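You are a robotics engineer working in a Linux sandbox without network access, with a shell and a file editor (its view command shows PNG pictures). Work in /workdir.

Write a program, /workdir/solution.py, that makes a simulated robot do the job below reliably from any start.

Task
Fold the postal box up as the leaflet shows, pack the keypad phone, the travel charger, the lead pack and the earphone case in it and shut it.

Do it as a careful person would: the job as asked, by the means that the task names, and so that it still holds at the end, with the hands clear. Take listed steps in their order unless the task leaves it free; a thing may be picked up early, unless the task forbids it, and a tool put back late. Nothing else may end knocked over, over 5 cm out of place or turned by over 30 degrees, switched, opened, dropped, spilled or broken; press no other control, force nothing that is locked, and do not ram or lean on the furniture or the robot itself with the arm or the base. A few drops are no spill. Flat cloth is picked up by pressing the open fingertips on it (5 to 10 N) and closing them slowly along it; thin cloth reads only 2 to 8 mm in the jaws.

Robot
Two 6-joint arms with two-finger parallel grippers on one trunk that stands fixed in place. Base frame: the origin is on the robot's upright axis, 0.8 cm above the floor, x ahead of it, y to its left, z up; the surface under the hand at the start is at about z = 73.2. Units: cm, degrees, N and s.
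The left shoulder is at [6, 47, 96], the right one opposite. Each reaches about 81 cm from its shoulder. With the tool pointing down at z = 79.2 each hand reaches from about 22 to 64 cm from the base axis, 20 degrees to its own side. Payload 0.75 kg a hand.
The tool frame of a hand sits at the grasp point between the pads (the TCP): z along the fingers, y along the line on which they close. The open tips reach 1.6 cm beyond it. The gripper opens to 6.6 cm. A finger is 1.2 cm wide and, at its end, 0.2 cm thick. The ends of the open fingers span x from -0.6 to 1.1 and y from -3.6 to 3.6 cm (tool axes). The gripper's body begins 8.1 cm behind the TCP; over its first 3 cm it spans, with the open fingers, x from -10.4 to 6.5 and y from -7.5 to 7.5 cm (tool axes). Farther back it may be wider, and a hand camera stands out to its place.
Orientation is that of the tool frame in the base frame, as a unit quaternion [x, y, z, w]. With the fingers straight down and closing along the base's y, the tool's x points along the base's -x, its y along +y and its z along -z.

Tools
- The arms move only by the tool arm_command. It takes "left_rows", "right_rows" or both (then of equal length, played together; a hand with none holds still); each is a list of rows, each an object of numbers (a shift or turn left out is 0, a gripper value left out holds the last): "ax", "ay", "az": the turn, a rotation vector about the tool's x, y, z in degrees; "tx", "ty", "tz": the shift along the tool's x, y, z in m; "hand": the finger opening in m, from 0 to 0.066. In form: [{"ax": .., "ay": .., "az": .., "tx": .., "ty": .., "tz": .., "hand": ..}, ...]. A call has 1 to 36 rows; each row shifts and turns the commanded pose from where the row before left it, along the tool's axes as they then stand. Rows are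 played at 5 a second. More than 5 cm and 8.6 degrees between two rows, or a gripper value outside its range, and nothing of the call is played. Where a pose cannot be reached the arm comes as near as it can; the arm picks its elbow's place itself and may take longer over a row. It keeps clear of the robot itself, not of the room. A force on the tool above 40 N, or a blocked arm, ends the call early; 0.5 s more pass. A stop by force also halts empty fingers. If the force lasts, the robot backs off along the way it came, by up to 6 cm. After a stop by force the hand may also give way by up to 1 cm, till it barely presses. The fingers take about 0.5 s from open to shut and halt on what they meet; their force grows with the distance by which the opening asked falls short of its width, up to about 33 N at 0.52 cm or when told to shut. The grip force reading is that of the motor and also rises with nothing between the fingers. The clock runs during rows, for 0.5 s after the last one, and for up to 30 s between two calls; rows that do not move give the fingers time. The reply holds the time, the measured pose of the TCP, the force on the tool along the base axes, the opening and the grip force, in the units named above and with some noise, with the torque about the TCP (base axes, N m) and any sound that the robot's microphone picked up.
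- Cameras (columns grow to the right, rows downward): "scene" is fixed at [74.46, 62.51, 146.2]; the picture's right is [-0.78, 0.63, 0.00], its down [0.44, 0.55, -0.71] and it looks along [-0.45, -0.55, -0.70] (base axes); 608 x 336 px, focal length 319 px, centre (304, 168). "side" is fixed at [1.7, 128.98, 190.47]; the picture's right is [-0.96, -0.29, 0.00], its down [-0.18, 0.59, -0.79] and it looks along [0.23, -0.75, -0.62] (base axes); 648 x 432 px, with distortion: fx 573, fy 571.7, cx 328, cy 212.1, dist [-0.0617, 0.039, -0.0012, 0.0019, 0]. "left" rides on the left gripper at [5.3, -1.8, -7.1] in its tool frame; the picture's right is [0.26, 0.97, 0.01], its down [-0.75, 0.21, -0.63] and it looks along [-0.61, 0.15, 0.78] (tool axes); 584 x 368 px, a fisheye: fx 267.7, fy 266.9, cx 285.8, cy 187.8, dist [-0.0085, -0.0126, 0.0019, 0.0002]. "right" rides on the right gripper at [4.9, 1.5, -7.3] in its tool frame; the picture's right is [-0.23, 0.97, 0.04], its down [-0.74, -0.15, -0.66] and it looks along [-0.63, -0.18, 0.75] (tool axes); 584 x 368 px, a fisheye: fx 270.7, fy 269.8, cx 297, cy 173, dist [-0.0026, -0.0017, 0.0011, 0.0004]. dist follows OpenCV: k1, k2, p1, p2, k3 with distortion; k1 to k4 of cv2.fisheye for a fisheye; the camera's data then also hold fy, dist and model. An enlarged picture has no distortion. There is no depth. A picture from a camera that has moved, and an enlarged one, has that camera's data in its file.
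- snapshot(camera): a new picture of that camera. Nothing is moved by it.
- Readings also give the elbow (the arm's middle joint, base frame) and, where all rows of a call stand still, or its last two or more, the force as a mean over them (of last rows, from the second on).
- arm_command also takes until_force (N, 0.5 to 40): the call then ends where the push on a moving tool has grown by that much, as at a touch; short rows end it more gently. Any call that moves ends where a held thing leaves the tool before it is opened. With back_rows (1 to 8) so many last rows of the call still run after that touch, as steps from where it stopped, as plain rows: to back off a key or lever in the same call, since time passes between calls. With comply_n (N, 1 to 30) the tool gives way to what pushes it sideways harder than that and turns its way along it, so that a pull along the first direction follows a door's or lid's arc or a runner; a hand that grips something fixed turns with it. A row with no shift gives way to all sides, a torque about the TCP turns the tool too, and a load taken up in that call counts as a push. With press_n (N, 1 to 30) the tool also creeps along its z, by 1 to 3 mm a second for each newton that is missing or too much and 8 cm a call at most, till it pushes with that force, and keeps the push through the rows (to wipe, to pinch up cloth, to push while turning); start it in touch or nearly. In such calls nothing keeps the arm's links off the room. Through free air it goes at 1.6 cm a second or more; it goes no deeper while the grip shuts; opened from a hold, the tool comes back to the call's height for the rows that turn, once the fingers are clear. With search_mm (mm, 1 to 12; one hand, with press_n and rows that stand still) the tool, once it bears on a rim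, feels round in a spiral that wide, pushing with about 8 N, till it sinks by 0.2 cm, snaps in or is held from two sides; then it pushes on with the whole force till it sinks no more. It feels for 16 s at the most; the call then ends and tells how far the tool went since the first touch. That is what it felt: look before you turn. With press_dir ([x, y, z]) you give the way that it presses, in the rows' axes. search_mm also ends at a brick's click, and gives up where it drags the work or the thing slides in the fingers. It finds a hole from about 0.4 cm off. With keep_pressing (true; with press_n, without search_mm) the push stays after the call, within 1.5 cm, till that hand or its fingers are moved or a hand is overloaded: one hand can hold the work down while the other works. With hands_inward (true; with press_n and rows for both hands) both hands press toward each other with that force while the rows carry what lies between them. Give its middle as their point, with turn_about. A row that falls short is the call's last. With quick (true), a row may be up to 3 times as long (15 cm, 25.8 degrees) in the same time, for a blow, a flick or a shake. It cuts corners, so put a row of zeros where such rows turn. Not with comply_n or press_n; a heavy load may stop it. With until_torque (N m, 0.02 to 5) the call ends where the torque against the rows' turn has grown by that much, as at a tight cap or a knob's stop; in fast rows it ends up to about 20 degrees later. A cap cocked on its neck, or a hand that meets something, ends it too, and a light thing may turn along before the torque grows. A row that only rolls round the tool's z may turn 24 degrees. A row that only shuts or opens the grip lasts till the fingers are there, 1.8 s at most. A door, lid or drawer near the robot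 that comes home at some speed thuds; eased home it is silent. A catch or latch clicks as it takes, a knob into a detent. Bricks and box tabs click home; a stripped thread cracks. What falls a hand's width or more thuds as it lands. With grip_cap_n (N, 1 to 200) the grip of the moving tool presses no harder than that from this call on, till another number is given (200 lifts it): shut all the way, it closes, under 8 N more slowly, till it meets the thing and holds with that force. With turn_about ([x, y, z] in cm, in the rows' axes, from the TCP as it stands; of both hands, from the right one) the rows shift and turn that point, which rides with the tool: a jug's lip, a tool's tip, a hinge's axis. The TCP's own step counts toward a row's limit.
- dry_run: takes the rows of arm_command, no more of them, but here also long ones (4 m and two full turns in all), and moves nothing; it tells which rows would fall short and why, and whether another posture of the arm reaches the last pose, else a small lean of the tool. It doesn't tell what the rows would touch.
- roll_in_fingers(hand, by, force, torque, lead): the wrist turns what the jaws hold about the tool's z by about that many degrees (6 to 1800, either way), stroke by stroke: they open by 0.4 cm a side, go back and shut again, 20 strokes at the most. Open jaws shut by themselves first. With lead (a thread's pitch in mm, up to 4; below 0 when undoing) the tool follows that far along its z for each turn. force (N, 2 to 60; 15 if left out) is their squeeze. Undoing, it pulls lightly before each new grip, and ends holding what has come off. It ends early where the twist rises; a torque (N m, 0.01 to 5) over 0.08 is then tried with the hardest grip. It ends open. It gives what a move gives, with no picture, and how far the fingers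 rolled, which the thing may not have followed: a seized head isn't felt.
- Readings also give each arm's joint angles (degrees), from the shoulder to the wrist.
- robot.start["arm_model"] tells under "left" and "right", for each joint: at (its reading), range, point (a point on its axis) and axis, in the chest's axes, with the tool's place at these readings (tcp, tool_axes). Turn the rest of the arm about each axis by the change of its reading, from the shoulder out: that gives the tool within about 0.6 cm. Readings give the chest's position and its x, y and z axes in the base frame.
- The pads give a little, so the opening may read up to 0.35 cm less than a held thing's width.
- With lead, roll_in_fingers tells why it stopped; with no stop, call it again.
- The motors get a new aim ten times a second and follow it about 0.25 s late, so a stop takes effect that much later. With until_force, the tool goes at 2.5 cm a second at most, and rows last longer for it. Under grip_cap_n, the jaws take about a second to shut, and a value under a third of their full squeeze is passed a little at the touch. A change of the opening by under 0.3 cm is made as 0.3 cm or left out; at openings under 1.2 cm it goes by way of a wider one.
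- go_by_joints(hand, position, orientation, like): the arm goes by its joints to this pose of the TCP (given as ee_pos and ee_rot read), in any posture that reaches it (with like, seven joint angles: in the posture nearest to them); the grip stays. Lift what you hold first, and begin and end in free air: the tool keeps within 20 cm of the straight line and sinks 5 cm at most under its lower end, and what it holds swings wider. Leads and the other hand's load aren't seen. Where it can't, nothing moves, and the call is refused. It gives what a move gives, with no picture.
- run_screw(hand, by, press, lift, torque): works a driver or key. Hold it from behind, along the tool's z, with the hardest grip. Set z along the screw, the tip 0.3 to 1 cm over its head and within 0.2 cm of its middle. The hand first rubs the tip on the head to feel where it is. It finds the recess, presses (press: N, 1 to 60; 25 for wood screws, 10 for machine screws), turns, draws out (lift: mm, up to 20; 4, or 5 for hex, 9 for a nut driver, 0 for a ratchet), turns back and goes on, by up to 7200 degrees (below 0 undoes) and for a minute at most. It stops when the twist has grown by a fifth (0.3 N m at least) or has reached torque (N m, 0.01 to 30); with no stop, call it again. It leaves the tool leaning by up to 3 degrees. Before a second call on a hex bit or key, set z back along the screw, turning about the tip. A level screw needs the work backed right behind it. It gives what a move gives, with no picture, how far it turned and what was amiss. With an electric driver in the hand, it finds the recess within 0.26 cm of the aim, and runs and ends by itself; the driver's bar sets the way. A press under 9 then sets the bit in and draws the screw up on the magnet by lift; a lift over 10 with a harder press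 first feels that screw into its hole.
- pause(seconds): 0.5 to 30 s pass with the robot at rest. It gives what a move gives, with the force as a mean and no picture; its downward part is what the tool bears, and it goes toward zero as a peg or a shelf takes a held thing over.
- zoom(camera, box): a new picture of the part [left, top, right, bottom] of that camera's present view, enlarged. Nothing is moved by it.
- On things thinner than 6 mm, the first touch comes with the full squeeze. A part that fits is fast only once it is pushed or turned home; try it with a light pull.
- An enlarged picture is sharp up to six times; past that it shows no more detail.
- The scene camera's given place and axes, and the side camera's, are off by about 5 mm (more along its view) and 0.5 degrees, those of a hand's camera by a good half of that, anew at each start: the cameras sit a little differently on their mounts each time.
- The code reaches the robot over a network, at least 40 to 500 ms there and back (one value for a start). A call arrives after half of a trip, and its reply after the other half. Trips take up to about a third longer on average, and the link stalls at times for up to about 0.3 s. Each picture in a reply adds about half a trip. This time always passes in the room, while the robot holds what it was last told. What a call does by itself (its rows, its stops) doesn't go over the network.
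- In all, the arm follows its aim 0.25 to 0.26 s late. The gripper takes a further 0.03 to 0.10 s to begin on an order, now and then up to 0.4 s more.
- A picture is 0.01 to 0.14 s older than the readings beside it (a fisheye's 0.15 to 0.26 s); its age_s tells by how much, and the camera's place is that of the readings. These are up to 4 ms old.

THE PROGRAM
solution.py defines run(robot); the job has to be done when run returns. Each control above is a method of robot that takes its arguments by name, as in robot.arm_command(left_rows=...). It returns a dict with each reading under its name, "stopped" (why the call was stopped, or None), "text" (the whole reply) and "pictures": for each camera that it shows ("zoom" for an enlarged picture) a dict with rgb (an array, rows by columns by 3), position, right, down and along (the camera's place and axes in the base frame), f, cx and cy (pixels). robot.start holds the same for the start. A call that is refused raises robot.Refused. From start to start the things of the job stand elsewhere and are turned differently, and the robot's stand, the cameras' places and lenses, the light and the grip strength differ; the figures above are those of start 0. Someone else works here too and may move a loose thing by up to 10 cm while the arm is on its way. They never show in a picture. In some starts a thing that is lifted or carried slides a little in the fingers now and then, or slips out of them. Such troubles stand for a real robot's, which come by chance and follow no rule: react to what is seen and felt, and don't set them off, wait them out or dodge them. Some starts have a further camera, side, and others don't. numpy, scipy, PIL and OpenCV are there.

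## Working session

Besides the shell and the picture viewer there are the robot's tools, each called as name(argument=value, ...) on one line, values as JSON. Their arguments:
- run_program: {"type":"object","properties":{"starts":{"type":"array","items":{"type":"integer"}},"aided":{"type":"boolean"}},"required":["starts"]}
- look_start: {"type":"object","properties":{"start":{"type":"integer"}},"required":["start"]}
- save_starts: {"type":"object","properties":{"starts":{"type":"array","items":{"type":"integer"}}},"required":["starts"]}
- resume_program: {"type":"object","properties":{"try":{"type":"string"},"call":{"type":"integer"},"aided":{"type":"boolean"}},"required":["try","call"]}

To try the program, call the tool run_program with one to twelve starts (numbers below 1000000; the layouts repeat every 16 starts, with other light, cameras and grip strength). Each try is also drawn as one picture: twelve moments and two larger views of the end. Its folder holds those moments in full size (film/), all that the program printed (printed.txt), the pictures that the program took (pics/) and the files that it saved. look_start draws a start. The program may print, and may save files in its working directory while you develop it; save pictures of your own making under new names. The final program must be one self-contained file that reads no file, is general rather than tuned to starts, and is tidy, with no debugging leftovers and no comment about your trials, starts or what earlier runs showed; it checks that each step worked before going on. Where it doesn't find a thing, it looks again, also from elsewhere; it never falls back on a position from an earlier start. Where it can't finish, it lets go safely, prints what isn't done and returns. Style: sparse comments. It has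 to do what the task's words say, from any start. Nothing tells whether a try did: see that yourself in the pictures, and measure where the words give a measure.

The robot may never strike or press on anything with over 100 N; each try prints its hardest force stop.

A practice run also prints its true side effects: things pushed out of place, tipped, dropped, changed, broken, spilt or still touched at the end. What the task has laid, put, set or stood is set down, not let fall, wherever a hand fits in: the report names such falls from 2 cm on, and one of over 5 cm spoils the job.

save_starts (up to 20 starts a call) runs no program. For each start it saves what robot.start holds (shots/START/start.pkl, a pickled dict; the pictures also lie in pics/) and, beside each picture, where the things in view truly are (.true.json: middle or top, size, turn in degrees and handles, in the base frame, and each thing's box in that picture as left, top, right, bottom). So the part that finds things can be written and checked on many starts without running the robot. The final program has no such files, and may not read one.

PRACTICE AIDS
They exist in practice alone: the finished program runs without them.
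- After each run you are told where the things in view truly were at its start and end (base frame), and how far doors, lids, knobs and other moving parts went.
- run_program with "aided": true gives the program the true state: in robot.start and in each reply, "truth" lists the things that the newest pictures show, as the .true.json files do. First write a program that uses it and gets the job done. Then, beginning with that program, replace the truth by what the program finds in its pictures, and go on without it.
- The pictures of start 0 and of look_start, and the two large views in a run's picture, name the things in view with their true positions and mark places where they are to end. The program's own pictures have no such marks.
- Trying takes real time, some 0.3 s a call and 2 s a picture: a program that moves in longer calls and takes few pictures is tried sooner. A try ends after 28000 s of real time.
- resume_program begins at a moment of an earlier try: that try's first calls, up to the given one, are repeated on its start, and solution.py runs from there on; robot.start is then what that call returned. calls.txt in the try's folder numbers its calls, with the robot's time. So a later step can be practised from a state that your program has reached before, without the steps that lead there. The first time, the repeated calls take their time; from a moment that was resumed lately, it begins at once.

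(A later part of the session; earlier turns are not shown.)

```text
truly, at the start (base frame, cm): postal box middle [44.1, -1.0, 75.1], turned -172.0 degrees; keypad phone middle [52.5, -42.3, 75.7], turned -91.0 degrees; postal box inside top [44.2, -1.2, 75.2], turned -172.0 degrees; travel charger middle [38.2, 28.1, 76.0], turned 116.0 degrees; lead pack middle [28.1, 26.5, 75.9], turned -83.0 degrees; earphone case middle [67.6, -35.5, 75.9], turned -66.0 degrees; postal box right back ear middle [32.2, -13.8, 75.1], turned to 0.0 degrees (shut 90.0, open 0.0); postal box right front ear middle [29.2, 8.3, 75.1], turned to -0.0 degrees (shut 90.0, open 0.0); postal box right lid wing middle [34.6, -24.5, 75.1], turned to 0.0 degrees (shut 90.0, open 0.0); postal box right side middle [30.7, -2.8, 75.1], turned to 0.0 degrees (shut 90.0, open 0.0); postal box back wall middle [45.6, -12.0, 75.1], turned to -0.0 degrees (shut 90.0, open 0.0); postal box lid middle [47.1, -22.5, 75.1], turned to 0.0 degrees (shut 90.0, open 0.0); postal box front wall middle [42.7, 10.0, 75.1], turned to -0.0 degrees (shut 90.0, open 0.0); postal box wall top middle [42.3, 12.8, 75.1], turned to -0.0 degrees (shut 90.0, open 0.0); postal box inner wall middle [41.9, 15.5, 75.1], turned to -0.0 degrees (shut 90.0, open 0.0); postal box lid flap middle [48.4, -32.6, 75.1], turned to 0.0 degrees (shut 90.0, open 0.0)
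truly, at the end (base frame, cm): postal box middle [44.1, -1.0, 75.1], turned -172.0 degrees; keypad phone middle [52.5, -42.3, 75.7], turned -91.0 degrees; postal box inside top [44.2, -1.2, 75.2], turned -172.0 degrees; travel charger middle [38.2, 28.1, 76.0], turned 116.0 degrees; lead pack middle [28.1, 26.5, 75.9], turned -83.0 degrees; earphone case middle [67.6, -35.5, 75.9], turned -66.0 degrees; postal box inner wall middle [41.9, 15.5, 75.1], turned to -0.0 degrees (shut 90.0, open 0.0); postal box wall top middle [42.3, 12.8, 75.1], turned to -0.0 degrees (shut 90.0, open 0.0); postal box front wall middle [42.7, 10.0, 75.1], turned to -0.0 degrees (shut 90.0, open 0.0); postal box lid flap middle [48.4, -32.6, 75.1], turned to 0.0 degrees (shut 90.0, open 0.0); postal box left lid wing middle [59.6, -21.2, 75.1], turned to 0.0 degrees (shut 90.0, open 0.0); postal box left front ear middle [56.1, 12.0, 75.1], turned to -0.0 degrees (shut 90.0, open 0.0); postal box right front ear middle [29.2, 8.3, 75.1], turned to -0.0 degrees (shut 90.0, open 0.0); postal box lid middle [47.1, -22.5, 75.1], turned to 0.0 degrees (shut 90.0, open 0.0); postal box left side middle [57.6, 0.8, 75.1], turned to 0.0 degrees (shut 90.0, open 0.0); postal box right side middle [30.7, -2.8, 75.1], turned to 0.0 degrees (shut 90.0, open 0.0)
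truly, parts that move: postal box right back ear turns from 90 (shut) to 0 (open) degrees: 0 at the start, 0 to 0 on the way, 0 at the end; postal box right front ear turns from 90 (shut) to 0 (open) degrees: -0 at the start, -0 to -0 on the way, -0 at the end; postal box right lid wing turns from 90 (shut) to 0 (open) degrees: 0 at the start, 0 to 0 on the way, 0 at the end; postal box right side turns from 90 (shut) to 0 (open) degrees: 0 at the start, 0 to 0 on the way, 0 at the end; postal box back wall turns from 90 (shut) to 0 (open) degrees: -0 at the start, -0 to -0 on the way, -0 at the end; postal box lid turns from 90 (shut) to 0 (open) degrees: 0 at the start, 0 to 0 on the way, 0 at the end; postal box front wall turns from 90 (shut) to 0 (open) degrees: -0 at the start, -0 to -0 on the way, -0 at the end; postal box wall top turns from 90 (shut) to 0 (open) degrees: -0 at the start, -0 to -0 on the way, -0 at the end

start 240034: the program ran to its end; ended at 155 s after 81 calls; force stops 0; side effects: none; picture: runs/115_start240034/film.png
truly, at the start (base frame, cm): postal box middle [38.7, -1.3, 74.0], turned 140.0 degrees; keypad phone middle [38.5, 40.2, 74.7], turned -29.0 degrees; postal box inside top [38.6, -1.5, 74.1], turned 140.0 degrees; travel charger middle [25.7, 26.3, 74.9], turned -51.0 degrees; lead pack middle [52.4, -27.7, 74.8], turned -64.0 degrees; earphone case middle [60.1, -41.7, 74.9], turned 87.0 degrees; postal box right front ear middle [35.5, 16.0, 74.0], turned to -0.0 degrees (shut 90.0, open 0.0); postal box left back ear middle [42.0, -18.5, 74.0], turned to 0.0 degrees (shut 90.0, open 0.0); postal box left lid wing middle [34.2, -26.3, 74.0], turned to 0.0 degrees (shut 90.0, open 0.0);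 postal box front wall middle [45.9, 7.2, 74.0], turned to -0.0 degrees (shut 90.0, open 0.0); postal box wall top middle [47.7, 9.3, 74.0], turned to -0.0 degrees (shut 90.0, open 0.0); postal box inner wall middle [49.4, 11.4, 74.0], turned to -0.0 degrees (shut 90.0, open 0.0); postal box right side middle [28.3, 7.4, 74.0], turned to 0.0 degrees (shut 90.0, open 0.0); postal box back wall middle [31.5, -9.8, 74.0], turned to -0.0 degrees (shut 90.0, open 0.0); postal box lid middle [24.7, -18.0, 74.0], turned to -0.0 degrees (shut 90.0, open 0.0); postal box left side middle [49.1, -10.1, 74.0], turned to 0.0 degrees (shut 90.0, open 0.0)
truly, at the end (base frame, cm): postal box middle [38.7, -1.3, 74.0], turned 140.0 degrees; keypad phone middle [38.5, 40.2, 74.7], turned -29.0 degrees; postal box inside top [38.6, -1.5, 74.1], turned 140.0 degrees; travel charger middle [25.7, 26.3, 74.9], turned -51.0 degrees; lead pack middle [52.4, -27.7, 74.8], turned -64.0 degrees; earphone case middle [60.1, -41.7, 74.9], turned 87.0 degrees; postal box right front ear middle [35.5, 16.0, 74.0], turned to -0.0 degrees (shut 90.0, open 0.0); postal box right side middle [28.3, 7.4, 74.0], turned to 0.0 degrees (shut 90.0, open 0.0); brown tape roll middle [86.3, -47.0, 76.2], turned -109.0 degrees; postal box left back ear middle [42.0, -18.5, 74.0], turned to 0.0 degrees (shut 90.0, open 0.0); postal box left lid wing middle [34.2, -26.3, 74.0], turned to 0.0 degrees (shut 90.0, open 0.0); postal box inner wall middle [49.4, 11.4, 74.0], turned to -0.0 degrees (shut 90.0, open 0.0); postal box wall top middle [47.7, 9.3, 74.0], turned to -0.0 degrees (shut 90.0, open 0.0); postal box front wall middle [45.9, 7.2, 74.0], turned to -0.0 degrees (shut 90.0, open 0.0); postal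 box left side middle [49.1, -10.1, 74.0], turned to 0.0 degrees (shut 90.0, open 0.0); postal box right back ear middle [21.2, -1.0, 74.0], turned to 0.0 degrees (shut 90.0, open 0.0)
truly, parts that move: postal box right front ear turns from 90 (shut) to 0 (open) degrees: -0 at the start, -0 to -0 on the way, -0 at the end; postal box left back ear turns from 90 (shut) to 0 (open) degrees: 0 at the start, 0 to 0 on the way, 0 at the end; postal box left lid wing turns from 90 (shut) to 0 (open) degrees: 0 at the start, 0 to 0 on the way, 0 at the end; postal box front wall turns from 90 (shut) to 0 (open) degrees: -0 at the start, -0 to -0 on the way, -0 at the end; postal box wall top turns from 90 (shut) to 0 (open) degrees: -0 at the start, -0 to -0 on the way, -0 at the end; postal box inner wall turns from 90 (shut) to 0 (open) degrees: -0 at the start, -0 to -0 on the way, -0 at the end; postal box right side turns from 90 (shut) to 0 (open) degrees: 0 at the start, 0 to 0 on the way, 0 at the end; postal box back wall turns from 90 (shut) to 0 (open) degrees: -0 at the start, -0 to -0 on the way, -0 at the end

start 240051: the program ran to its end; ended at 143 s after 81 calls; force stops 0; side effects: none; picture: runs/115_start240051/film.png
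truly, at the start (base frame, cm): postal box middle [38.6, 10.2, 75.1], turned -179.0 degrees; keypad phone middle [59.1, 43.2, 75.8], turned -23.0 degrees; postal box inside top [38.6, 10.1, 75.2], turned -179.0 degrees; travel charger middle [59.5, -24.5, 76.0], turned -156.0 degrees; lead pack middle [44.7, 36.4, 75.9], turned 133.0 degrees; earphone case middle [61.3, -39.0, 75.9], turned 76.0 degrees; postal box inner wall middle [38.4, 26.9, 75.1], turned to -0.0 degrees (shut 90.0, open 0.0); postal box wall top middle [38.5, 24.1, 75.1], turned to -0.0 degrees (shut 90.0, open 0.0); postal box front wall middle [38.5, 21.4, 75.1], turned to -0.0 degrees (shut 90.0, open 0.0); postal box left front ear middle [52.1, 21.6, 75.1], turned to -0.0 degrees (shut 90.0, open 0.0); postal box right back ear middle [25.2, -1.0, 75.1], turned to 0.0 degrees (shut 90.0, open 0.0); postal box right lid wing middle [26.3, -12.0, 75.1], turned to 0.0 degrees (shut 90.0, open 0.0); postal box right front ear middle [24.9, 21.3, 75.1], turned to -0.0 degrees (shut 90.0, open 0.0); postal box left side middle [52.2, 10.4, 75.1], turned to 0.0 degrees (shut 90.0, open 0.0); postal box back wall middle [38.8, -0.9, 75.1], turned to -0.0 degrees (shut 90.0, open 0.0); postal box lid middle [38.9, -11.5, 75.1], turned to 0.0 degrees (shut 90.0, open 0.0)
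truly, at the end (base frame, cm): postal box middle [38.6, 10.2, 75.1], turned -179.0 degrees; keypad phone middle [59.1, 43.2, 75.8], turned -23.0 degrees; postal box inside top [38.6, 10.1, 75.2], turned -179.0 degrees; travel charger middle [59.5, -24.5, 76.0], turned -156.0 degrees; lead pack middle [44.7, 36.4, 75.9], turned 133.0 degrees; earphone case middle [61.3, -39.0, 75.9], turned 76.0 degrees; postal box left lid wing middle [51.5, -11.7, 75.1], turned to 0.0 degrees (shut 90.0, open 0.0); postal box lid flap middle [39.0, -21.7, 75.1], turned to 0.0 degrees (shut 90.0, open 0.0); postal box inner wall middle [38.4, 26.9, 75.1], turned to -0.0 degrees (shut 90.0, open 0.0); postal box lid middle [38.9, -11.5, 75.1], turned to 0.0 degrees (shut 90.0, open 0.0); postal box left front ear middle [52.1, 21.6, 75.1], turned to -0.0 degrees (shut 90.0, open 0.0); postal box wall top middle [38.5, 24.1, 75.1], turned to -0.0 degrees (shut 90.0, open 0.0); postal box left back ear middle [52.4, -0.7, 75.1], turned to 0.0 degrees (shut 90.0, open 0.0); leaflet middle [78.1, -4.2, 88.2], turned -70.0 degrees; postal box front wall middle [38.5, 21.4, 75.1], turned to -0.0 degrees (shut 90.0, open 0.0); postal box back wall middle [38.8, -0.9, 75.1], turned to -0.0 degrees (shut 90.0, open 0.0)
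truly, parts that move: postal box inner wall turns from 90 (shut) to 0 (open) degrees: -0 at the start, -0 to -0 on the way, -0 at the end; postal box wall top turns from 90 (shut) to 0 (open) degrees: -0 at the start, -0 to -0 on the way, -0 at the end; postal box front wall turns from 90 (shut) to 0 (open) degrees: -0 at the start, -0 to -0 on the way, -0 at the end; postal box left front ear turns from 90 (shut) to 0 (open) degrees: -0 at the start, -0 to -0 on the way, -0 at the end; postal box right back ear turns from 90 (shut) to 0 (open) degrees: 0 at the start, 0 to 0 on the way, 0 at the end; postal box right lid wing turns from 90 (shut) to 0 (open) degrees: 0 at the start, 0 to 0 on the way, 0 at the end; postal box right front ear turns from 90 (shut) to 0 (open) degrees: -0 at the start, -0 to -0 on the way, -0 at the end; postal box left side turns from 90 (shut) to 0 (open) degrees: 0 at the start, 0 to 0 on the way, 0 at the end

start 240068: the program ran to its end; ended at 178 s after 81 calls; force stops 0; side effects: none; picture: runs/115_start240068/film.png
truly, at the start (base frame, cm): postal box middle [31.4, -5.3, 74.6], turned 155.0 degrees; keypad phone middle [34.4, 35.5, 75.2], turned 55.0 degrees; postal box inside top [31.3, -5.4, 74.7], turned 155.0 degrees; travel charger middle [45.7, -45.8, 75.5], turned 134.0 degrees; lead pack middle [48.8, -36.0, 75.5], turned 154.0 degrees; earphone case middle [48.8, 23.0, 75.5], turned -8.0 degrees; postal box wall top middle [37.2, 7.4, 74.6], turned to -0.0 degrees (shut 90.0, open 0.0); postal box inner wall middle [38.4, 9.8, 74.6], turned to -0.0 degrees (shut 90.0, open 0.0); postal box front wall middle [36.1, 4.8, 74.6], turned to -0.0 degrees (shut 90.0, open 0.0); postal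 box right front ear middle [23.8, 10.7, 74.6], turned to -0.0 degrees (shut 90.0, open 0.0); postal box right side middle [19.0, 0.5, 74.6], turned to 0.0 degrees (shut 90.0, open 0.0); postal box back wall middle [26.7, -15.3, 74.6], turned to -0.0 degrees (shut 90.0, open 0.0); postal box left front ear middle [48.5, -0.8, 74.6], turned to -0.0 degrees (shut 90.0, open 0.0); postal box left back ear middle [39.0, -21.0, 74.6], turned to 0.0 degrees (shut 90.0, open 0.0); postal box lid middle [22.2, -25.0, 74.6], turned to -0.0 degrees (shut 90.0, open 0.0); postal box left lid wing middle [33.5, -30.6, 74.6], turned to 0.0 degrees (shut 90.0, open 0.0)
truly, at the end (base frame, cm): postal box middle [31.4, -5.3, 74.6], turned 155.0 degrees; keypad phone middle [34.4, 35.5, 75.2], turned 55.0 degrees; postal box inside top [31.3, -5.4, 74.7], turned 155.0 degrees; travel charger middle [45.7, -45.8, 75.5], turned 134.0 degrees; lead pack middle [48.8, -36.0, 75.5], turned 154.0 degrees; earphone case middle [48.8, 23.0, 75.5], turned -8.0 degrees; postal box inner wall middle [38.4, 9.8, 74.6], turned to -0.0 degrees (shut 90.0, open 0.0); postal box wall top middle [37.2, 7.4, 74.6], turned to -0.0 degrees (shut 90.0, open 0.0); postal box front wall middle [36.1, 4.8, 74.6], turned to -0.0 degrees (shut 90.0, open 0.0); postal box left lid wing middle [33.5, -30.6, 74.6], turned to 0.0 degrees (shut 90.0, open 0.0); postal box left front ear middle [48.5, -0.8, 74.6], turned to -0.0 degrees (shut 90.0, open 0.0); postal box right front ear middle [23.8, 10.7, 74.6], turned to -0.0 degrees (shut 90.0, open 0.0); postal box left back ear middle [39.0, -21.0, 74.6], turned to 0.0 degrees (shut 90.0, open 0.0); label carton middle [66.5, 41.8, 76.6], turned -129.0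 degrees; leaflet middle [64.2, -2.5, 87.7], turned -82.0 degrees; brown tape roll middle [79.4, -49.7, 76.7], turned -26.0 degrees
truly, parts that move: postal box wall top turns from 90 (shut) to 0 (open) degrees: -0 at the start, -0 to -0 on the way, -0 at the end; postal box inner wall turns from 90 (shut) to 0 (open) degrees: -0 at the start, -0 to -0 on the way, -0 at the end; postal box front wall turns from 90 (shut) to 0 (open) degrees: -0 at the start, -0 to -0 on the way, -0 at the end; postal box right front ear turns from 90 (shut) to 0 (open) degrees: -0 at the start, -0 to -0 on the way, -0 at the end; postal box right side turns from 90 (shut) to 0 (open) degrees: 0 at the start, 0 to 0 on the way, 0 at the end; postal box back wall turns from 90 (shut) to 0 (open) degrees: -0 at the start, -0 to -0 on the way, -0 at the end; postal box left front ear turns from 90 (shut) to 0 (open) degrees: -0 at the start, -0 to -0 on the way, -0 at the end; postal box left back ear turns from 90 (shut) to 0 (open) degrees: 0 at the start, 0 to 0 on the way, 0 at the end

start 240085: the program ran to its end; ended at 142 s after 80 calls; force stops 0; side effects: none; picture: runs/115_start240085/film.png
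truly, at the start (base frame, cm): postal box middle [49.4, -2.6, 74.7], turned 180.0 degrees; keypad phone middle [35.5, 27.1, 75.3], turned 24.0 degrees; postal box inside top [49.4, -2.7, 74.8], turned 180.0 degrees; travel charger middle [37.9, -43.6, 75.6], turned -73.0 degrees; lead pack middle [49.2, 28.9, 75.6], turned 150.0 degrees; earphone case middle [64.8, -39.0, 75.6], turned -144.0 degrees; postal box right lid wing middle [36.7, -24.5, 74.7], turned to 0.0 degrees (shut 90.0, open 0.0); postal box lid middle [49.3, -24.3, 74.7], turned to 0.0 degrees (shut 90.0, open 0.0); postal box right back ear middle [35.8, -13.5, 74.7], turned to 0.0 degrees (shut 90.0, open 0.0); postal box lid flap middle [49.2, -34.4, 74.7], turned to 0.0 degrees (shut 90.0, open 0.0); postal box back wall middle [49.4, -13.7, 74.7], turned to -0.0 degrees (shut 90.0, open 0.0); postal box right side middle [35.8, -2.4, 74.7], turned to 0.0 degrees (shut 90.0, open 0.0); postal box left lid wing middle [61.9, -24.7, 74.7], turned to 0.0 degrees (shut 90.0, open 0.0); postal box right front ear middle [35.9, 8.8, 74.7], turned to -0.0 degrees (shut 90.0, open 0.0); postal box left back ear middle [62.9, -13.7, 74.7], turned to 0.0 degrees (shut 90.0, open 0.0); postal box front wall middle [49.5, 8.6, 74.7], turned to -0.0 degrees (shut 90.0, open 0.0)
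truly, at the end (base frame, cm): postal box middle [49.4, -2.6, 74.7], turned 180.0 degrees; keypad phone middle [35.5, 27.1, 75.3], turned 24.0 degrees; postal box inside top [49.4, -2.7, 74.8], turned 180.0 degrees; travel charger middle [37.9, -43.6, 75.6], turned -73.0 degrees; lead pack middle [49.2, 28.9, 75.6], turned 150.0 degrees; earphone case middle [64.8, -39.0, 75.6], turned -144.0 degrees; postal box lid flap middle [49.2, -34.4, 74.7], turned to 0.0 degrees (shut 90.0, open 0.0); postal box inner wall middle [49.6, 14.1, 74.7], turned to -0.0 degrees (shut 90.0, open 0.0); postal box right lid wing middle [36.7, -24.5, 74.7], turned to 0.0 degrees (shut 90.0, open 0.0); postal box wall top middle [49.6, 11.4, 74.7], turned to -0.0 degrees (shut 90.0, open 0.0); postal box lid middle [49.3, -24.3, 74.7], turned to 0.0 degrees (shut 90.0, open 0.0); postal box front wall middle [49.5, 8.6, 74.7], turned to -0.0 degrees (shut 90.0, open 0.0); postal box right front ear middle [35.9, 8.8, 74.7], turned to -0.0 degrees (shut 90.0, open 0.0); postal box left front ear middle [63.1, 8.6, 74.7], turned to -0.0 degrees (shut 90.0, open 0.0); postal box left lid wing middle [61.9, -24.7, 74.7], turned to 0.0 degrees (shut 90.0, open 0.0); postal box right back ear middle [35.8, -13.5, 74.7], turned to 0.0 degrees (shut 90.0, open 0.0)
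truly, parts that move: postal box right lid wing turns from 90 (shut) to 0 (open) degrees: 0 at the start, 0 to 0 on the way, 0 at the end; postal box lid turns from 90 (shut) to 0 (open) degrees: 0 at the start, 0 to 0 on the way, 0 at the end; postal box right back ear turns from 90 (shut) to 0 (open) degrees: 0 at the start, 0 to 0 on the way, 0 at the end; postal box lid flap turns from 90 (shut) to 0 (open) degrees: 0 at the start, 0 to 0 on the way, 0 at the end; postal box back wall turns from 90 (shut) to 0 (open) degrees: -0 at the start, -0 to -0 on the way, -0 at the end; postal box right side turns from 90 (shut) to 0 (open) degrees: 0 at the start, 0 to 0 on the way, 0 at the end; postal box left lid wing turns from 90 (shut) to 0 (open) degrees: 0 at the start, 0 to 0 on the way, 0 at the end; postal box right front ear turns from 90 (shut) to 0 (open) degrees: -0 at the start, -0 to -0 on the way, -0 at the end

start 240102: the program ran to its end; ended at 143 s after 80 calls; force stops 0; side effects: none; picture: runs/115_start240102/film.png
truly, at the start (base frame, cm): postal box middle [42.6, 4.8, 75.0], turned -170.0 degrees; keypad phone middle [28.9, 32.0, 75.7], turned 128.0 degrees; postal box inside top [42.6, 4.6, 75.1], turned -170.0 degrees; travel charger middle [50.0, 32.9, 75.8], turned 174.0 degrees; lead pack middle [46.4, -41.3, 75.8], turned -123.0 degrees; earphone case middle [38.7, -36.0, 75.8], turned -59.0 degrees; postal box right back ear middle [31.0, -8.4, 75.0], turned to 0.0 degrees (shut 90.0, open 0.0); postal box right lid wing middle [33.9, -19.1, 75.0], turned to 0.0 degrees (shut 90.0, open 0.0); postal box back wall middle [44.4, -6.2, 75.0], turned to -0.0 degrees (shut 90.0, open 0.0); postal box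 right side middle [29.1, 2.5, 75.0], turned to 0.0 degrees (shut 90.0, open 0.0); postal box lid middle [46.2, -16.6, 75.0], turned to 0.0 degrees (shut 90.0, open 0.0); postal box right front ear middle [27.2, 13.6, 75.0], turned to -0.0 degrees (shut 90.0, open 0.0); postal box lid flap middle [48.0, -26.6, 75.0], turned to 0.0 degrees (shut 90.0, open 0.0); postal box front wall middle [40.7, 15.8, 75.0], turned to -0.0 degrees (shut 90.0, open 0.0); postal box wall top middle [40.2, 18.5, 75.0], turned to -0.0 degrees (shut 90.0, open 0.0); postal box left back ear middle [57.8, -3.8, 75.0], turned to 0.0 degrees (shut 90.0, open 0.0)
truly, at the end (base frame, cm): postal box middle [42.6, 4.8, 75.0], turned -170.0 degrees; keypad phone middle [28.9, 32.0, 75.7], turned 128.0 degrees; postal box inside top [42.6, 4.6, 75.1], turned -170.0 degrees; travel charger middle [50.0, 32.9, 75.8], turned 174.0 degrees; lead pack middle [46.4, -41.3, 75.8], turned -123.0 degrees; earphone case middle [38.7, -36.0, 75.8], turned -59.0 degrees; postal box lid flap middle [48.0, -26.6, 75.0], turned to 0.0 degrees (shut 90.0, open 0.0); postal box right lid wing middle [33.9, -19.1, 75.0], turned to 0.0 degrees (shut 90.0, open 0.0); postal box lid middle [46.2, -16.6, 75.0], turned to 0.0 degrees (shut 90.0, open 0.0); label carton middle [70.2, 52.4, 80.1], turned -64.0 degrees; postal box inner wall middle [39.7, 21.2, 75.0], turned to -0.0 degrees (shut 90.0, open 0.0); postal box left front ear middle [54.0, 18.2, 75.0], turned to -0.0 degrees (shut 90.0, open 0.0); postal box wall top middle [40.2, 18.5, 75.0], turned to -0.0 degrees (shut 90.0, open 0.0); postal box front wall middle [40.7, 15.8, 75.0], turned to -0.0 degrees (shut 90.0, open 0.0); postal box right back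 ear middle [31.0, -8.4, 75.0], turned to 0.0 degrees (shut 90.0, open 0.0); postal box left lid wing middle [58.7, -14.8, 75.0], turned to 0.0 degrees (shut 90.0, open 0.0)
truly, parts that move: postal box right back ear turns from 90 (shut) to 0 (open) degrees: 0 at the start, 0 to 0 on the way, 0 at the end; postal box right lid wing turns from 90 (shut) to 0 (open) degrees: 0 at the start, 0 to 0 on the way, 0 at the end; postal box back wall turns from 90 (shut) to 0 (open) degrees: -0 at the start, -0 to -0 on the way, -0 at the end; postal box right side turns from 90 (shut) to 0 (open) degrees: 0 at the start, 0 to 0 on the way, 0 at the end; postal box lid turns from 90 (shut) to 0 (open) degrees: 0 at the start, 0 to 0 on the way, 0 at the end; postal box right front ear turns from 90 (shut) to 0 (open) degrees: -0 at the start, -0 to -0 on the way, -0 at the end; postal box lid flap turns from 90 (shut) to 0 (open) degrees: 0 at the start, 0 to 0 on the way, 0 at the end; postal box front wall turns from 90 (shut) to 0 (open) degrees: -0 at the start, -0 to -0 on the way, -0 at the end

start 240119: the program ran to its end; ended at 139 s after 79 calls; force stops 0; side effects: none; picture: runs/115_start240119/film.png
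truly, at the start (base frame, cm): postal box middle [40.8, -4.3, 74.8], turned 177.0 degrees; keypad phone middle [38.4, 22.9, 75.4], turned -122.0 degrees; postal box inside top [40.8, -4.5, 74.9], turned 177.0 degrees; travel charger middle [61.0, 7.6, 75.7], turned 135.0 degrees; lead pack middle [33.0, -45.4, 75.6], turned -12.0 degrees; earphone case middle [49.0, -43.4, 75.6], turned 149.0 degrees; postal box lid middle [39.5, -26.0, 74.8], turned to 0.0 degrees (shut 90.0, open 0.0); postal box back wall middle [40.2, -15.4, 74.8], turned to -0.0 degrees (shut 90.0, open 0.0); postal box lid flap middle [39.0, -36.2, 74.8], turned to 0.0 degrees (shut 90.0, open 0.0); postal box left lid wing middle [52.1, -27.1, 74.8], turned to 0.0 degrees (shut 90.0, open 0.0); postal box right lid wing middle [26.9, -25.6, 74.8], turned to 0.0 degrees (shut 90.0, open 0.0); postal box left back ear middle [53.7, -16.2, 74.8], turned to 0.0 degrees (shut 90.0, open 0.0); postal box right back ear middle [26.6, -14.6, 74.8], turned to 0.0 degrees (shut 90.0, open 0.0); postal box right front ear middle [27.8, 7.7, 74.8], turned to -0.0 degrees (shut 90.0, open 0.0); postal box right side middle [27.2, -3.6, 74.8], turned to 0.0 degrees (shut 90.0, open 0.0); postal box front wall middle [41.4, 6.8, 74.8], turned to -0.0 degrees (shut 90.0, open 0.0)
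truly, at the end (base frame, cm): postal box middle [40.8, -4.3, 74.8], turned 177.0 degrees; keypad phone middle [38.4, 22.9, 75.4], turned -122.0 degrees; postal box inside top [40.8, -4.5, 74.9], turned 177.0 degrees; travel charger middle [61.0, 7.6, 75.7], turned 135.0 degrees; lead pack middle [33.0, -45.4, 75.6], turned -12.0 degrees; earphone case middle [49.0, -43.4, 75.6], turned 149.0 degrees; postal box left front ear middle [55.0, 6.1, 74.8], turned to -0.0 degrees (shut 90.0, open 0.0); postal box lid flap middle [39.0, -36.2, 74.8], turned to 0.0 degrees (shut 90.0, open 0.0); postal box inner wall middle [41.7, 12.3, 74.8], turned to -0.0 degrees (shut 90.0, open 0.0); postal box wall top middle [41.6, 9.6, 74.8], turned to -0.0 degrees (shut 90.0, open 0.0); postal box left side middle [54.4, -5.1, 74.8], turned to 0.0 degrees (shut 90.0, open 0.0); postal box front wall middle [41.4, 6.8, 74.8], turned to -0.0 degrees (shut 90.0, open 0.0); postal box left lid wing middle [52.1, -27.1, 74.8], turned to 0.0 degrees (shut 90.0, open 0.0); postal box lid middle [39.5, -26.0, 74.8], turned to 0.0 degrees (shut 90.0, open 0.0); leaflet middle [77.3, -9.8, 87.9], turned -93.0 degrees; postal box right lid wing middle [26.9, -25.6, 74.8], turned to 0.0 degrees (shut 90.0, open 0.0)
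truly, parts that move: postal box lid turns from 90 (shut) to 0 (open) degrees: 0 at the start, 0 to 0 on the way, 0 at the end; postal box back wall turns from 90 (shut) to 0 (open) degrees: -0 at the start, -0 to -0 on the way, -0 at the end; postal box lid flap turns from 90 (shut) to 0 (open) degrees: 0 at the start, 0 to 0 on the way, 0 at the end; postal box left lid wing turns from 90 (shut) to 0 (open) degrees: 0 at the start, 0 to 0 on the way, 0 at the end; postal box right lid wing turns from 90 (shut) to 0 (open) degrees: 0 at the start, 0 to 0 on the way, 0 at the end; postal box left back ear turns from 90 (shut) to 0 (open) degrees: 0 at the start, 0 to 0 on the way, 0 at the end; postal box right back ear turns from 90 (shut) to 0 (open) degrees: 0 at the start, 0 to 0 on the way, 0 at the end; postal box right front ear turns from 90 (shut) to 0 (open) degrees: -0 at the start, -0 to -0 on the way, -0 at the end

start 240136: the program ran to its end; ended at 144 s after 80 calls; force stops 0; side effects: none; picture: runs/115_start240136/film.png
truly, at the start (base frame, cm): postal box middle [45.3, -1.3, 74.0], turned 169.0 degrees; keypad phone middle [45.4, 33.3, 74.7], turned -114.0 degrees; postal box inside top [45.3, -1.5, 74.1], turned 169.0 degrees; travel charger middle [44.2, -48.2, 75.0], turned 9.0 degrees; lead pack middle [31.8, -44.2, 74.9], turned -13.0 degrees; earphone case middle [62.4, 26.5, 74.9], turned 24.0 degrees; postal box right front ear middle [34.1, 12.3, 74.0], turned to -0.0 degrees (shut 90.0, open 0.0); postal box right side middle [31.9, 1.3, 74.0], turned to 0.0 degrees (shut 90.0, open 0.0); postal box lid flap middle [39.2, -32.6, 74.0], turned to 0.0 degrees (shut 90.0, open 0.0); postal box front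 wall middle [47.4, 9.6, 74.0], turned to -0.0 degrees (shut 90.0, open 0.0); postal box wall top middle [48.0, 12.4, 74.0], turned to -0.0 degrees (shut 90.0, open 0.0); postal box lid middle [41.2, -22.6, 74.0], turned to 0.0 degrees (shut 90.0, open 0.0); postal box inner wall middle [48.5, 15.0, 74.0], turned to -0.0 degrees (shut 90.0, open 0.0); postal box left lid wing middle [53.5, -25.4, 74.0], turned to 0.0 degrees (shut 90.0, open 0.0); postal box right lid wing middle [28.7, -20.5, 74.0], turned to 0.0 degrees (shut 90.0, open 0.0); postal box right back ear middle [29.9, -9.6, 74.0], turned to 0.0 degrees (shut 90.0, open 0.0)
truly, at the end (base frame, cm): postal box middle [45.3, -1.3, 74.0], turned 169.0 degrees; keypad phone middle [45.4, 33.3, 74.7], turned -114.0 degrees; postal box inside top [45.3, -1.5, 74.1], turned 169.0 degrees; travel charger middle [44.2, -48.2, 75.0], turned 9.0 degrees; lead pack middle [31.8, -44.2, 74.9], turned -13.0 degrees; earphone case middle [62.4, 26.5, 74.9], turned 24.0 degrees; postal box lid flap middle [39.2, -32.6, 74.0], turned to 0.0 degrees (shut 90.0, open 0.0); postal box inner wall middle [48.5, 15.0, 74.0], turned to -0.0 degrees (shut 90.0, open 0.0); postal box wall top middle [48.0, 12.4, 74.0], turned to -0.0 degrees (shut 90.0, open 0.0); postal box front wall middle [47.4, 9.6, 74.0], turned to -0.0 degrees (shut 90.0, open 0.0); postal box left lid wing middle [53.5, -25.4, 74.0], turned to 0.0 degrees (shut 90.0, open 0.0); postal box left front ear middle [60.8, 7.1, 74.0], turned to -0.0 degrees (shut 90.0, open 0.0); postal box lid middle [41.2, -22.6, 74.0], turned to 0.0 degrees (shut 90.0, open 0.0); postal box right front ear middle [34.1, 12.3, 74.0], turned to -0.0 degrees (shut 90.0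, open 0.0); postal box right lid wing middle [28.7, -20.5, 74.0], turned to 0.0 degrees (shut 90.0, open 0.0); postal box left back ear middle [56.6, -14.8, 74.0], turned to 0.0 degrees (shut 90.0, open 0.0)
truly, parts that move: postal box right front ear turns from 90 (shut) to 0 (open) degrees: -0 at the start, -0 to -0 on the way, -0 at the end; postal box right side turns from 90 (shut) to 0 (open) degrees: 0 at the start, 0 to 0 on the way, 0 at the end; postal box lid flap turns from 90 (shut) to 0 (open) degrees: 0 at the start, 0 to 0 on the way, 0 at the end; postal box front wall turns from 90 (shut) to 0 (open) degrees: -0 at the start, -0 to -0 on the way, -0 at the end; postal box wall top turns from 90 (shut) to 0 (open) degrees: -0 at the start, -0 to -0 on the way, -0 at the end; postal box lid turns from 90 (shut) to 0 (open) degrees: 0 at the start, 0 to 0 on the way, 0 at the end; postal box inner wall turns from 90 (shut) to 0 (open) degrees: -0 at the start, -0 to -0 on the way, -0 at the end; postal box left lid wing turns from 90 (shut) to 0 (open) degrees: 0 at the start, 0 to 0 on the way, 0 at the end

start 240153: the program ran to its end; ended at 156 s after 79 calls; force stops 0; side effects: none; picture: runs/115_start240153/film.png
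truly, at the start (base frame, cm): postal box middle [32.4, 2.6, 74.9], turned -164.0 degrees; keypad phone middle [37.2, -42.5, 75.6], turned -108.0 degrees; postal box inside top [32.5, 2.4, 75.1], turned -164.0 degrees; travel charger middle [55.5, -36.1, 75.8], turned 128.0 degrees; lead pack middle [26.9, 40.3, 75.9], turned -109.0 degrees; earphone case middle [42.4, 24.5, 75.8], turned 56.0 degrees; postal box lid middle [38.5, -18.3, 74.9], turned to 0.0 degrees (shut 90.0, open 0.0); postal box back wall middle [35.5, -8.1, 74.9], turned to -0.0 degrees (shut 90.0, open 0.0); postal box lid flap middle [41.3, -28.1, 74.9], turned to 0.0 degrees (shut 90.0, open 0.0); postal box left lid wing middle [50.7, -15.1, 74.9], turned to 0.0 degrees (shut 90.0, open 0.0); postal box right lid wing middle [26.5, -22.1, 74.9], turned to 0.0 degrees (shut 90.0, open 0.0); postal box left back ear middle [48.6, -4.3, 74.9], turned to 0.0 degrees (shut 90.0, open 0.0); postal box right back ear middle [22.4, -11.9, 74.9], turned to 0.0 degrees (shut 90.0, open 0.0); postal box front wall middle [29.3, 13.2, 74.9], turned to -0.0 degrees (shut 90.0, open 0.0); postal box wall top middle [28.6, 15.9, 74.9], turned to -0.0 degrees (shut 90.0, open 0.0); postal box inner wall middle [27.8, 18.6, 74.9], turned to -0.0 degrees (shut 90.0, open 0.0)
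truly, at the end (base frame, cm): postal box middle [32.4, 2.6, 74.9], turned -164.0 degrees; keypad phone middle [37.2, -42.5, 75.6], turned -108.0 degrees; postal box inside top [32.5, 2.4, 75.1], turned -164.0 degrees; travel charger middle [55.5, -36.1, 75.8], turned 128.0 degrees; lead pack middle [26.9, 40.3, 75.9], turned -109.0 degrees; earphone case middle [42.4, 24.5, 75.8], turned 56.0 degrees; postal box lid flap middle [41.3, -28.1, 74.9], turned to 0.0 degrees (shut 90.0, open 0.0); postal box left front ear middle [42.4, 17.1, 74.9], turned to -0.0 degrees (shut 90.0, open 0.0); postal box inner wall middle [27.8, 18.6, 74.9], turned to -0.0 degrees (shut 90.0, open 0.0); postal box wall top middle [28.6, 15.9, 74.9], turned to -0.0 degrees (shut 90.0, open 0.0); postal box front wall middle [29.3, 13.2, 74.9], turned to -0.0 degrees (shut 90.0, open 0.0); postal box left lid wing middle [50.7, -15.1, 74.9], turned to 0.0 degrees (shut 90.0, open 0.0); postal box lid middle [38.5, -18.3, 74.9], turned to 0.0 degrees (shut 90.0, open 0.0); postal box left side middle [45.5, 6.3, 74.9], turned to 0.0 degrees (shut 90.0, open 0.0); brown tape roll middle [87.9, -45.3, 77.0], turned -89.0 degrees; postal box right lid wing middle [26.5, -22.1, 74.9], turned to 0.0 degrees (shut 90.0, open 0.0)
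truly, parts that move: postal box lid turns from 90 (shut) to 0 (open) degrees: 0 at the start, 0 to 0 on the way, 0 at the end; postal box back wall turns from 90 (shut) to 0 (open) degrees: -0 at the start, -0 to -0 on the way, -0 at the end; postal box lid flap turns from 90 (shut) to 0 (open) degrees: 0 at the start, 0 to 0 on the way, 0 at the end; postal box left lid wing turns from 90 (shut) to 0 (open) degrees: 0 at the start, 0 to 0 on the way, 0 at the end; postal box right lid wing turns from 90 (shut) to 0 (open) degrees: 0 at the start, 0 to 0 on the way, 0 at the end; postal box left back ear turns from 90 (shut) to 0 (open) degrees: 0 at the start, 0 to 0 on the way, 0 at the end; postal box right back ear turns from 90 (shut) to 0 (open) degrees: 0 at the start, 0 to 0 on the way, 0 at the end; postal box front wall turns from 90 (shut) to 0 (open) degrees: -0 at the start, -0 to -0 on the way, -0 at the end
```

```bash
cd /workdir; for d in runs/115_*; do echo "== $d"; grep -v ZERO $d/dev.txt | sed 's/ box .*//' | tr '\n' ';' | tr -s ' '; echo; done
```

```text
== runs/115_start130221
 item 73 travel charger calls 2 err [-0. 0.2] 0 [-0.1 -0.1];survey 73 [ 0.15 -0.14 -0.05];DONE survey 73 t=152;fixture [ 68. -71.] [ 80. -53.];fixture [74. 17.] [92. 40.];rough keypad phone [-0.2 -0. ];rough lead pack [-0.3 0.2];rough earphone case [0.2 0. ];rough travel charger [0.3 0.1]; item 75 keypad phone calls 2 err [-0.2 0. ] 0 [0.3 0.3]; reach True fixture gap 32.8; item 77 lead pack calls 2 err [-0.3 0.2] 0 [0.3 0.4]; reach True fixture gap 23.9; item 79 earphone case calls 2 err [0.3 0. ] 1 [-0.1 -0. ]; reach True fixture gap 21.7; item 81 travel charger calls 2 err [0.3 0.2] 0 [-0.2 -0.4]; reach True fixture gap 7.9;
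== runs/115_start130255
 item 73 travel charger calls 2 err [0.2 0.2] -1 [-0.1 -0.2];survey 73 [-0.17 0.06 0.05];DONE survey 73 t=151;fixture [76. 30.] [87. 53.];fixture [ 83. -58.] [ 98. -41.];rough keypad phone [-0. 0.1];rough lead pack [-0.1 0.1];rough earphone case [-0. 0.2];rough travel charger [-0. 0.2]; item 75 keypad phone calls 2 err [-0.1 0.2] 0 [0.4 0.3]; reach True fixture gap 22.9; item 77 lead pack calls 2 err [-0.1 0.1] 0 [0.1 0.2]; reach True fixture gap 26.3; item 79 earphone case calls 2 err [0.1 0.2] 0 [-0.3 -0.3]; reach True fixture gap 23.3; item 81 travel charger calls 2 err [-0. 0.2] 0 [-0.1 -0.4]; reach True fixture gap 12.9;
== runs/115_start240000
 item 73 travel charger calls 2 err [0.8 0.1] 1 [-0.2 -1. ];survey 73 [-0.41 -0.29 0.06];DONE survey 73 t=137;fixture [ 75. -58.] [ 87. -45.];fixture [78. 30.] [88. 49.];rough keypad phone [ 0.4 -0.4];rough lead pack [-0.1 0.1];rough earphone case [-0.1 -0.1];rough travel charger [ 0.6 -0.1]; item 75 keypad phone calls 2 err [ 0.2 -0.2] 0 [0.4 0.2]; reach True fixture gap 14.8; item 77 lead pack calls 2 err [-0.2 -0.1] 0 [0.4 0.3]; reach True fixture gap 10.0; item 79 earphone case calls 2 err [-0.1 -0.1] 0 [-0.5 -0.3]; reach True fixture gap 15.9; item 81 travel charger calls 2 err [ 0.6 -0.1] 1 [-0.2 -0.7]; reach True fixture gap 31.8;
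== runs/115_start240017
 item 73 travel charger calls 2 err [0. 0.3] 0 [ 0. -0.];survey 73 [-0.11 -0.3 -0.05];DONE survey 73 t=137;fixture [68. 31.] [80. 51.];fixture [ 86. -56.] [ 98. -43.];rough keypad phone [ 0. -1.3];rough lead pack [0.1 0.2];rough earphone case [-0.1 -0.1];rough travel charger [0.2 0.1]; item 75 keypad phone calls 2 err [-0.2 0.1] 0 [0.3 0.3]; reach True fixture gap 25.6; item 77 lead pack calls 2 err [0.1 0.2] 0 [0.5 0.5]; reach True fixture gap 32.1; item 79 earphone case calls 2 err [-0.1 -0.1] -1 [-0.3 -0.4]; reach True fixture gap 15.8; item 81 travel charger calls 2 err [ 0.1 -0. ] 0 [-0. -0.2]; reach True fixture gap 23.7;
== runs/115_start240034
 item 73 travel charger calls 2 err [0.8 0.7] -1 [-0.4 -2. ];survey 73 [-0.07 0.01 0.06];DONE survey 73 t=143;fixture [60. 30.] [76. 58.];fixture [ 81. -51.] [ 90. -43.];rough keypad phone [0.1 0.1];rough lead pack [-0. 0.2];rough earphone case [0.1 0.1];rough travel charger [0.8 0.7]; item 75 keypad phone calls 2 err [0.1 0.1] 0 [0.4 0.4]; reach True fixture gap 20.5; item 77 lead pack calls 2 err [-0. 0.2] -1 [0.3 0. ]; reach True fixture gap 11.1; item 79 earphone case calls 2 err [0.1 0. ] 0 [-0.2 -0.2]; reach True fixture gap 20.2; item 81 travel charger calls 2 err [0.5 0.4] -1 [-0.2 -1. ]; reach True fixture gap 30.8;
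== runs/115_start240051
 item 73 travel charger calls 2 err [-0.1 -0.5] -1 [-0.1 -0.2];survey 73 [0.1 0.45 0.07];DONE survey 73 t=130;fixture [66. 46.] [83. 65.];fixture [ 87. -46.] [103. -28.];rough keypad phone [-1.1 1.1];rough lead pack [-0.1 0.1];rough earphone case [-0.2 0. ];rough travel charger [-0.2 -0.1]; reach True fixture gap 11.4; item 77 lead pack calls 2 err [0.2 0.1] 0 [0.1 0.2]; reach True fixture gap 27.3; reach True fixture gap 15.0; item 81 travel charger calls 2 err [-0.1 -0.1] 0 [ 0. -0.1]; reach True fixture gap 12.5;
== runs/115_start240068
 item 73 travel charger calls 2 err [-0.2 -0.2] -1 [-0.2 -1.8];survey 73 [ 0.02 -0.2 0.09];DONE survey 73 t=163;fixture [57. 30.] [76. 48.];fixture [ 73. -61.] [ 84. -45.];rough keypad phone [-0. 0.1];rough lead pack [0.2 0.3];rough earphone case [0.1 0.3];rough travel charger [-0.4 -0.4]; item 75 keypad phone calls 2 err [-0.1 0.1] 0 [0.3 0.3]; reach True fixture gap 20.4; item 77 lead pack calls 2 err [-0. 0.] -1 [0.4 0.3]; reach True fixture gap 9.7; item 79 earphone case calls 2 err [-0. 0.1] -1 [-0.1 -0.1]; reach True fixture gap 6.1; item 81 travel charger calls 2 err [-0.2 -0.3] 0 [-0.3 -1.2]; reach True fixture gap 18.7;
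== runs/115_start240085
 item 72 travel charger calls 2 err [0.6 0.1] 0 [-0.2 -2. ];survey 72 [0.35 0.23 0.1 ];DONE survey 72 t=130;fixture [76. 27.] [89. 49.];fixture [ 88. -60.] [ 97. -43.];rough keypad phone [0.2 0.3];rough lead pack [0.1 0.2];rough earphone case [-0.5 0. ];rough travel charger [0.6 0.4]; item 74 keypad phone calls 2 err [0.2 0.3] 0 [0.3 0.2]; reach True fixture gap 29.3; item 76 lead pack calls 2 err [0.2 0.2] 0 [0.3 0.4]; reach True fixture gap 17.9; item 78 earphone case calls 2 err [-0.4 -0.1] 0 [-0.3 -0.2]; reach True fixture gap 17.7; item 80 travel charger calls 2 err [0.4 0.4] 0 [-0.2 -1.7]; reach True fixture gap 24.7;
== runs/115_start240102
 item 72 travel charger calls 2 err [ 0.2 -0.4] 0 [-0.2 -0.7];survey 72 [-0.38 0.19 0.07];DONE survey 72 t=132;fixture [64. 44.] [77. 65.];fixture [ 86. -43.] [100. -29.];rough keypad phone [-0.6 1.1];rough lead pack [-0.1 0. ];rough earphone case [-0.3 0.1];rough travel charger [-0. -0.3]; item 74 keypad phone calls 2 err [0. 0.3] 0 [0.4 0.4]; reach True fixture gap 25.2; item 76 lead pack calls 2 err [-0.4 0.1] 0 [0.3 0.3]; reach True fixture gap 31.9; item 78 earphone case calls 2 err [-0.2 0.1] 0 [-0.3 -0.3]; reach True fixture gap 36.6; item 80 travel charger calls 2 err [-0. -0.8] 0 [-0. -2.]; reach True fixture gap 8.0;
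== runs/115_start240119
 item 71 travel charger calls 2 err [0.1 0.4] 0 [-0.2 -0.3];survey 71 [-0.27 -0.25 -0.12];DONE survey 71 t=126;fixture [ 64. -76.] [ 80. -60.];fixture [86. 14.] [98. 34.];rough keypad phone [-0.1 -0.2];rough lead pack [-0.2 0.2];rough earphone case [-0.2 0.1];rough travel charger [-0.1 -0. ]; item 73 keypad phone calls 2 err [0.1 0.1] 0 [0.3 0.3]; reach True fixture gap 26.5; item 75 lead pack calls 2 err [-0.2 0.2] 0 [0.3 0.4]; reach True fixture gap 27.7; item 77 earphone case calls 2 err [-0.2 0. ] 1 [-0.4 -0.3]; reach True fixture gap 14.4; item 79 travel charger calls 2 err [-0.4 -0.4] -1 [-0.3 -1.3]; reach False fixture gap 6.4;
== runs/115_start240136
 item 72 travel charger calls 2 err [ 0.1 -0.1] 0 [ 0.1 -0.1];survey 72 [-0.04 0.17 0.02];DONE survey 72 t=131;fixture [ 76. -69.] [ 89. -50.];fixture [90. 19.] [100. 40.];rough keypad phone [0.2 0.1];rough lead pack [0.1 0.3];rough earphone case [0.2 0.3];rough travel charger [-0. 0.1]; item 74 keypad phone calls 2 err [0.1 0.2] 0 [0.3 0.4]; reach True fixture gap 30.6; item 76 lead pack calls 2 err [0.2 0.3] 0 [0.4 0.5]; reach True fixture gap 33.1; item 78 earphone case calls 2 err [-0.1 0. ] -1 [-0.3 -0.1]; reach True fixture gap 24.4; item 80 travel charger calls 2 err [-0. 0.1] 0 [0.1 0. ]; reach True fixture gap 22.5;
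== runs/115_start240153
 item 71 travel charger calls 2 err [-0.3 -0.3] 1 [-0.1 -0.1];survey 71 [0.05 0.22 0.1 ];DONE survey 71 t=142;fixture [59. 39.] [76. 62.];fixture [ 82. -48.] [ 95. -38.];rough keypad phone [0.1 0.1];rough lead pack [-0.1 0.4];rough earphone case [-0.2 -0.1];rough travel charger [0.1 0.1]; item 73 keypad phone calls 2 err [0.2 0.1] 0 [0.2 0.3]; reach True fixture gap 25.1; item 75 lead pack calls 2 err [-0.2 0.1] 0 [0.2 0.5]; reach True fixture gap 29.0; item 77 earphone case calls 2 err [-0.1 0.1] -1 [-0.2 -0.4]; reach True fixture gap 15.3; item 79 travel charger calls 2 err [0.1 0.1] 1 [-0.1 -0. ]; reach True fixture gap 17.7;
```

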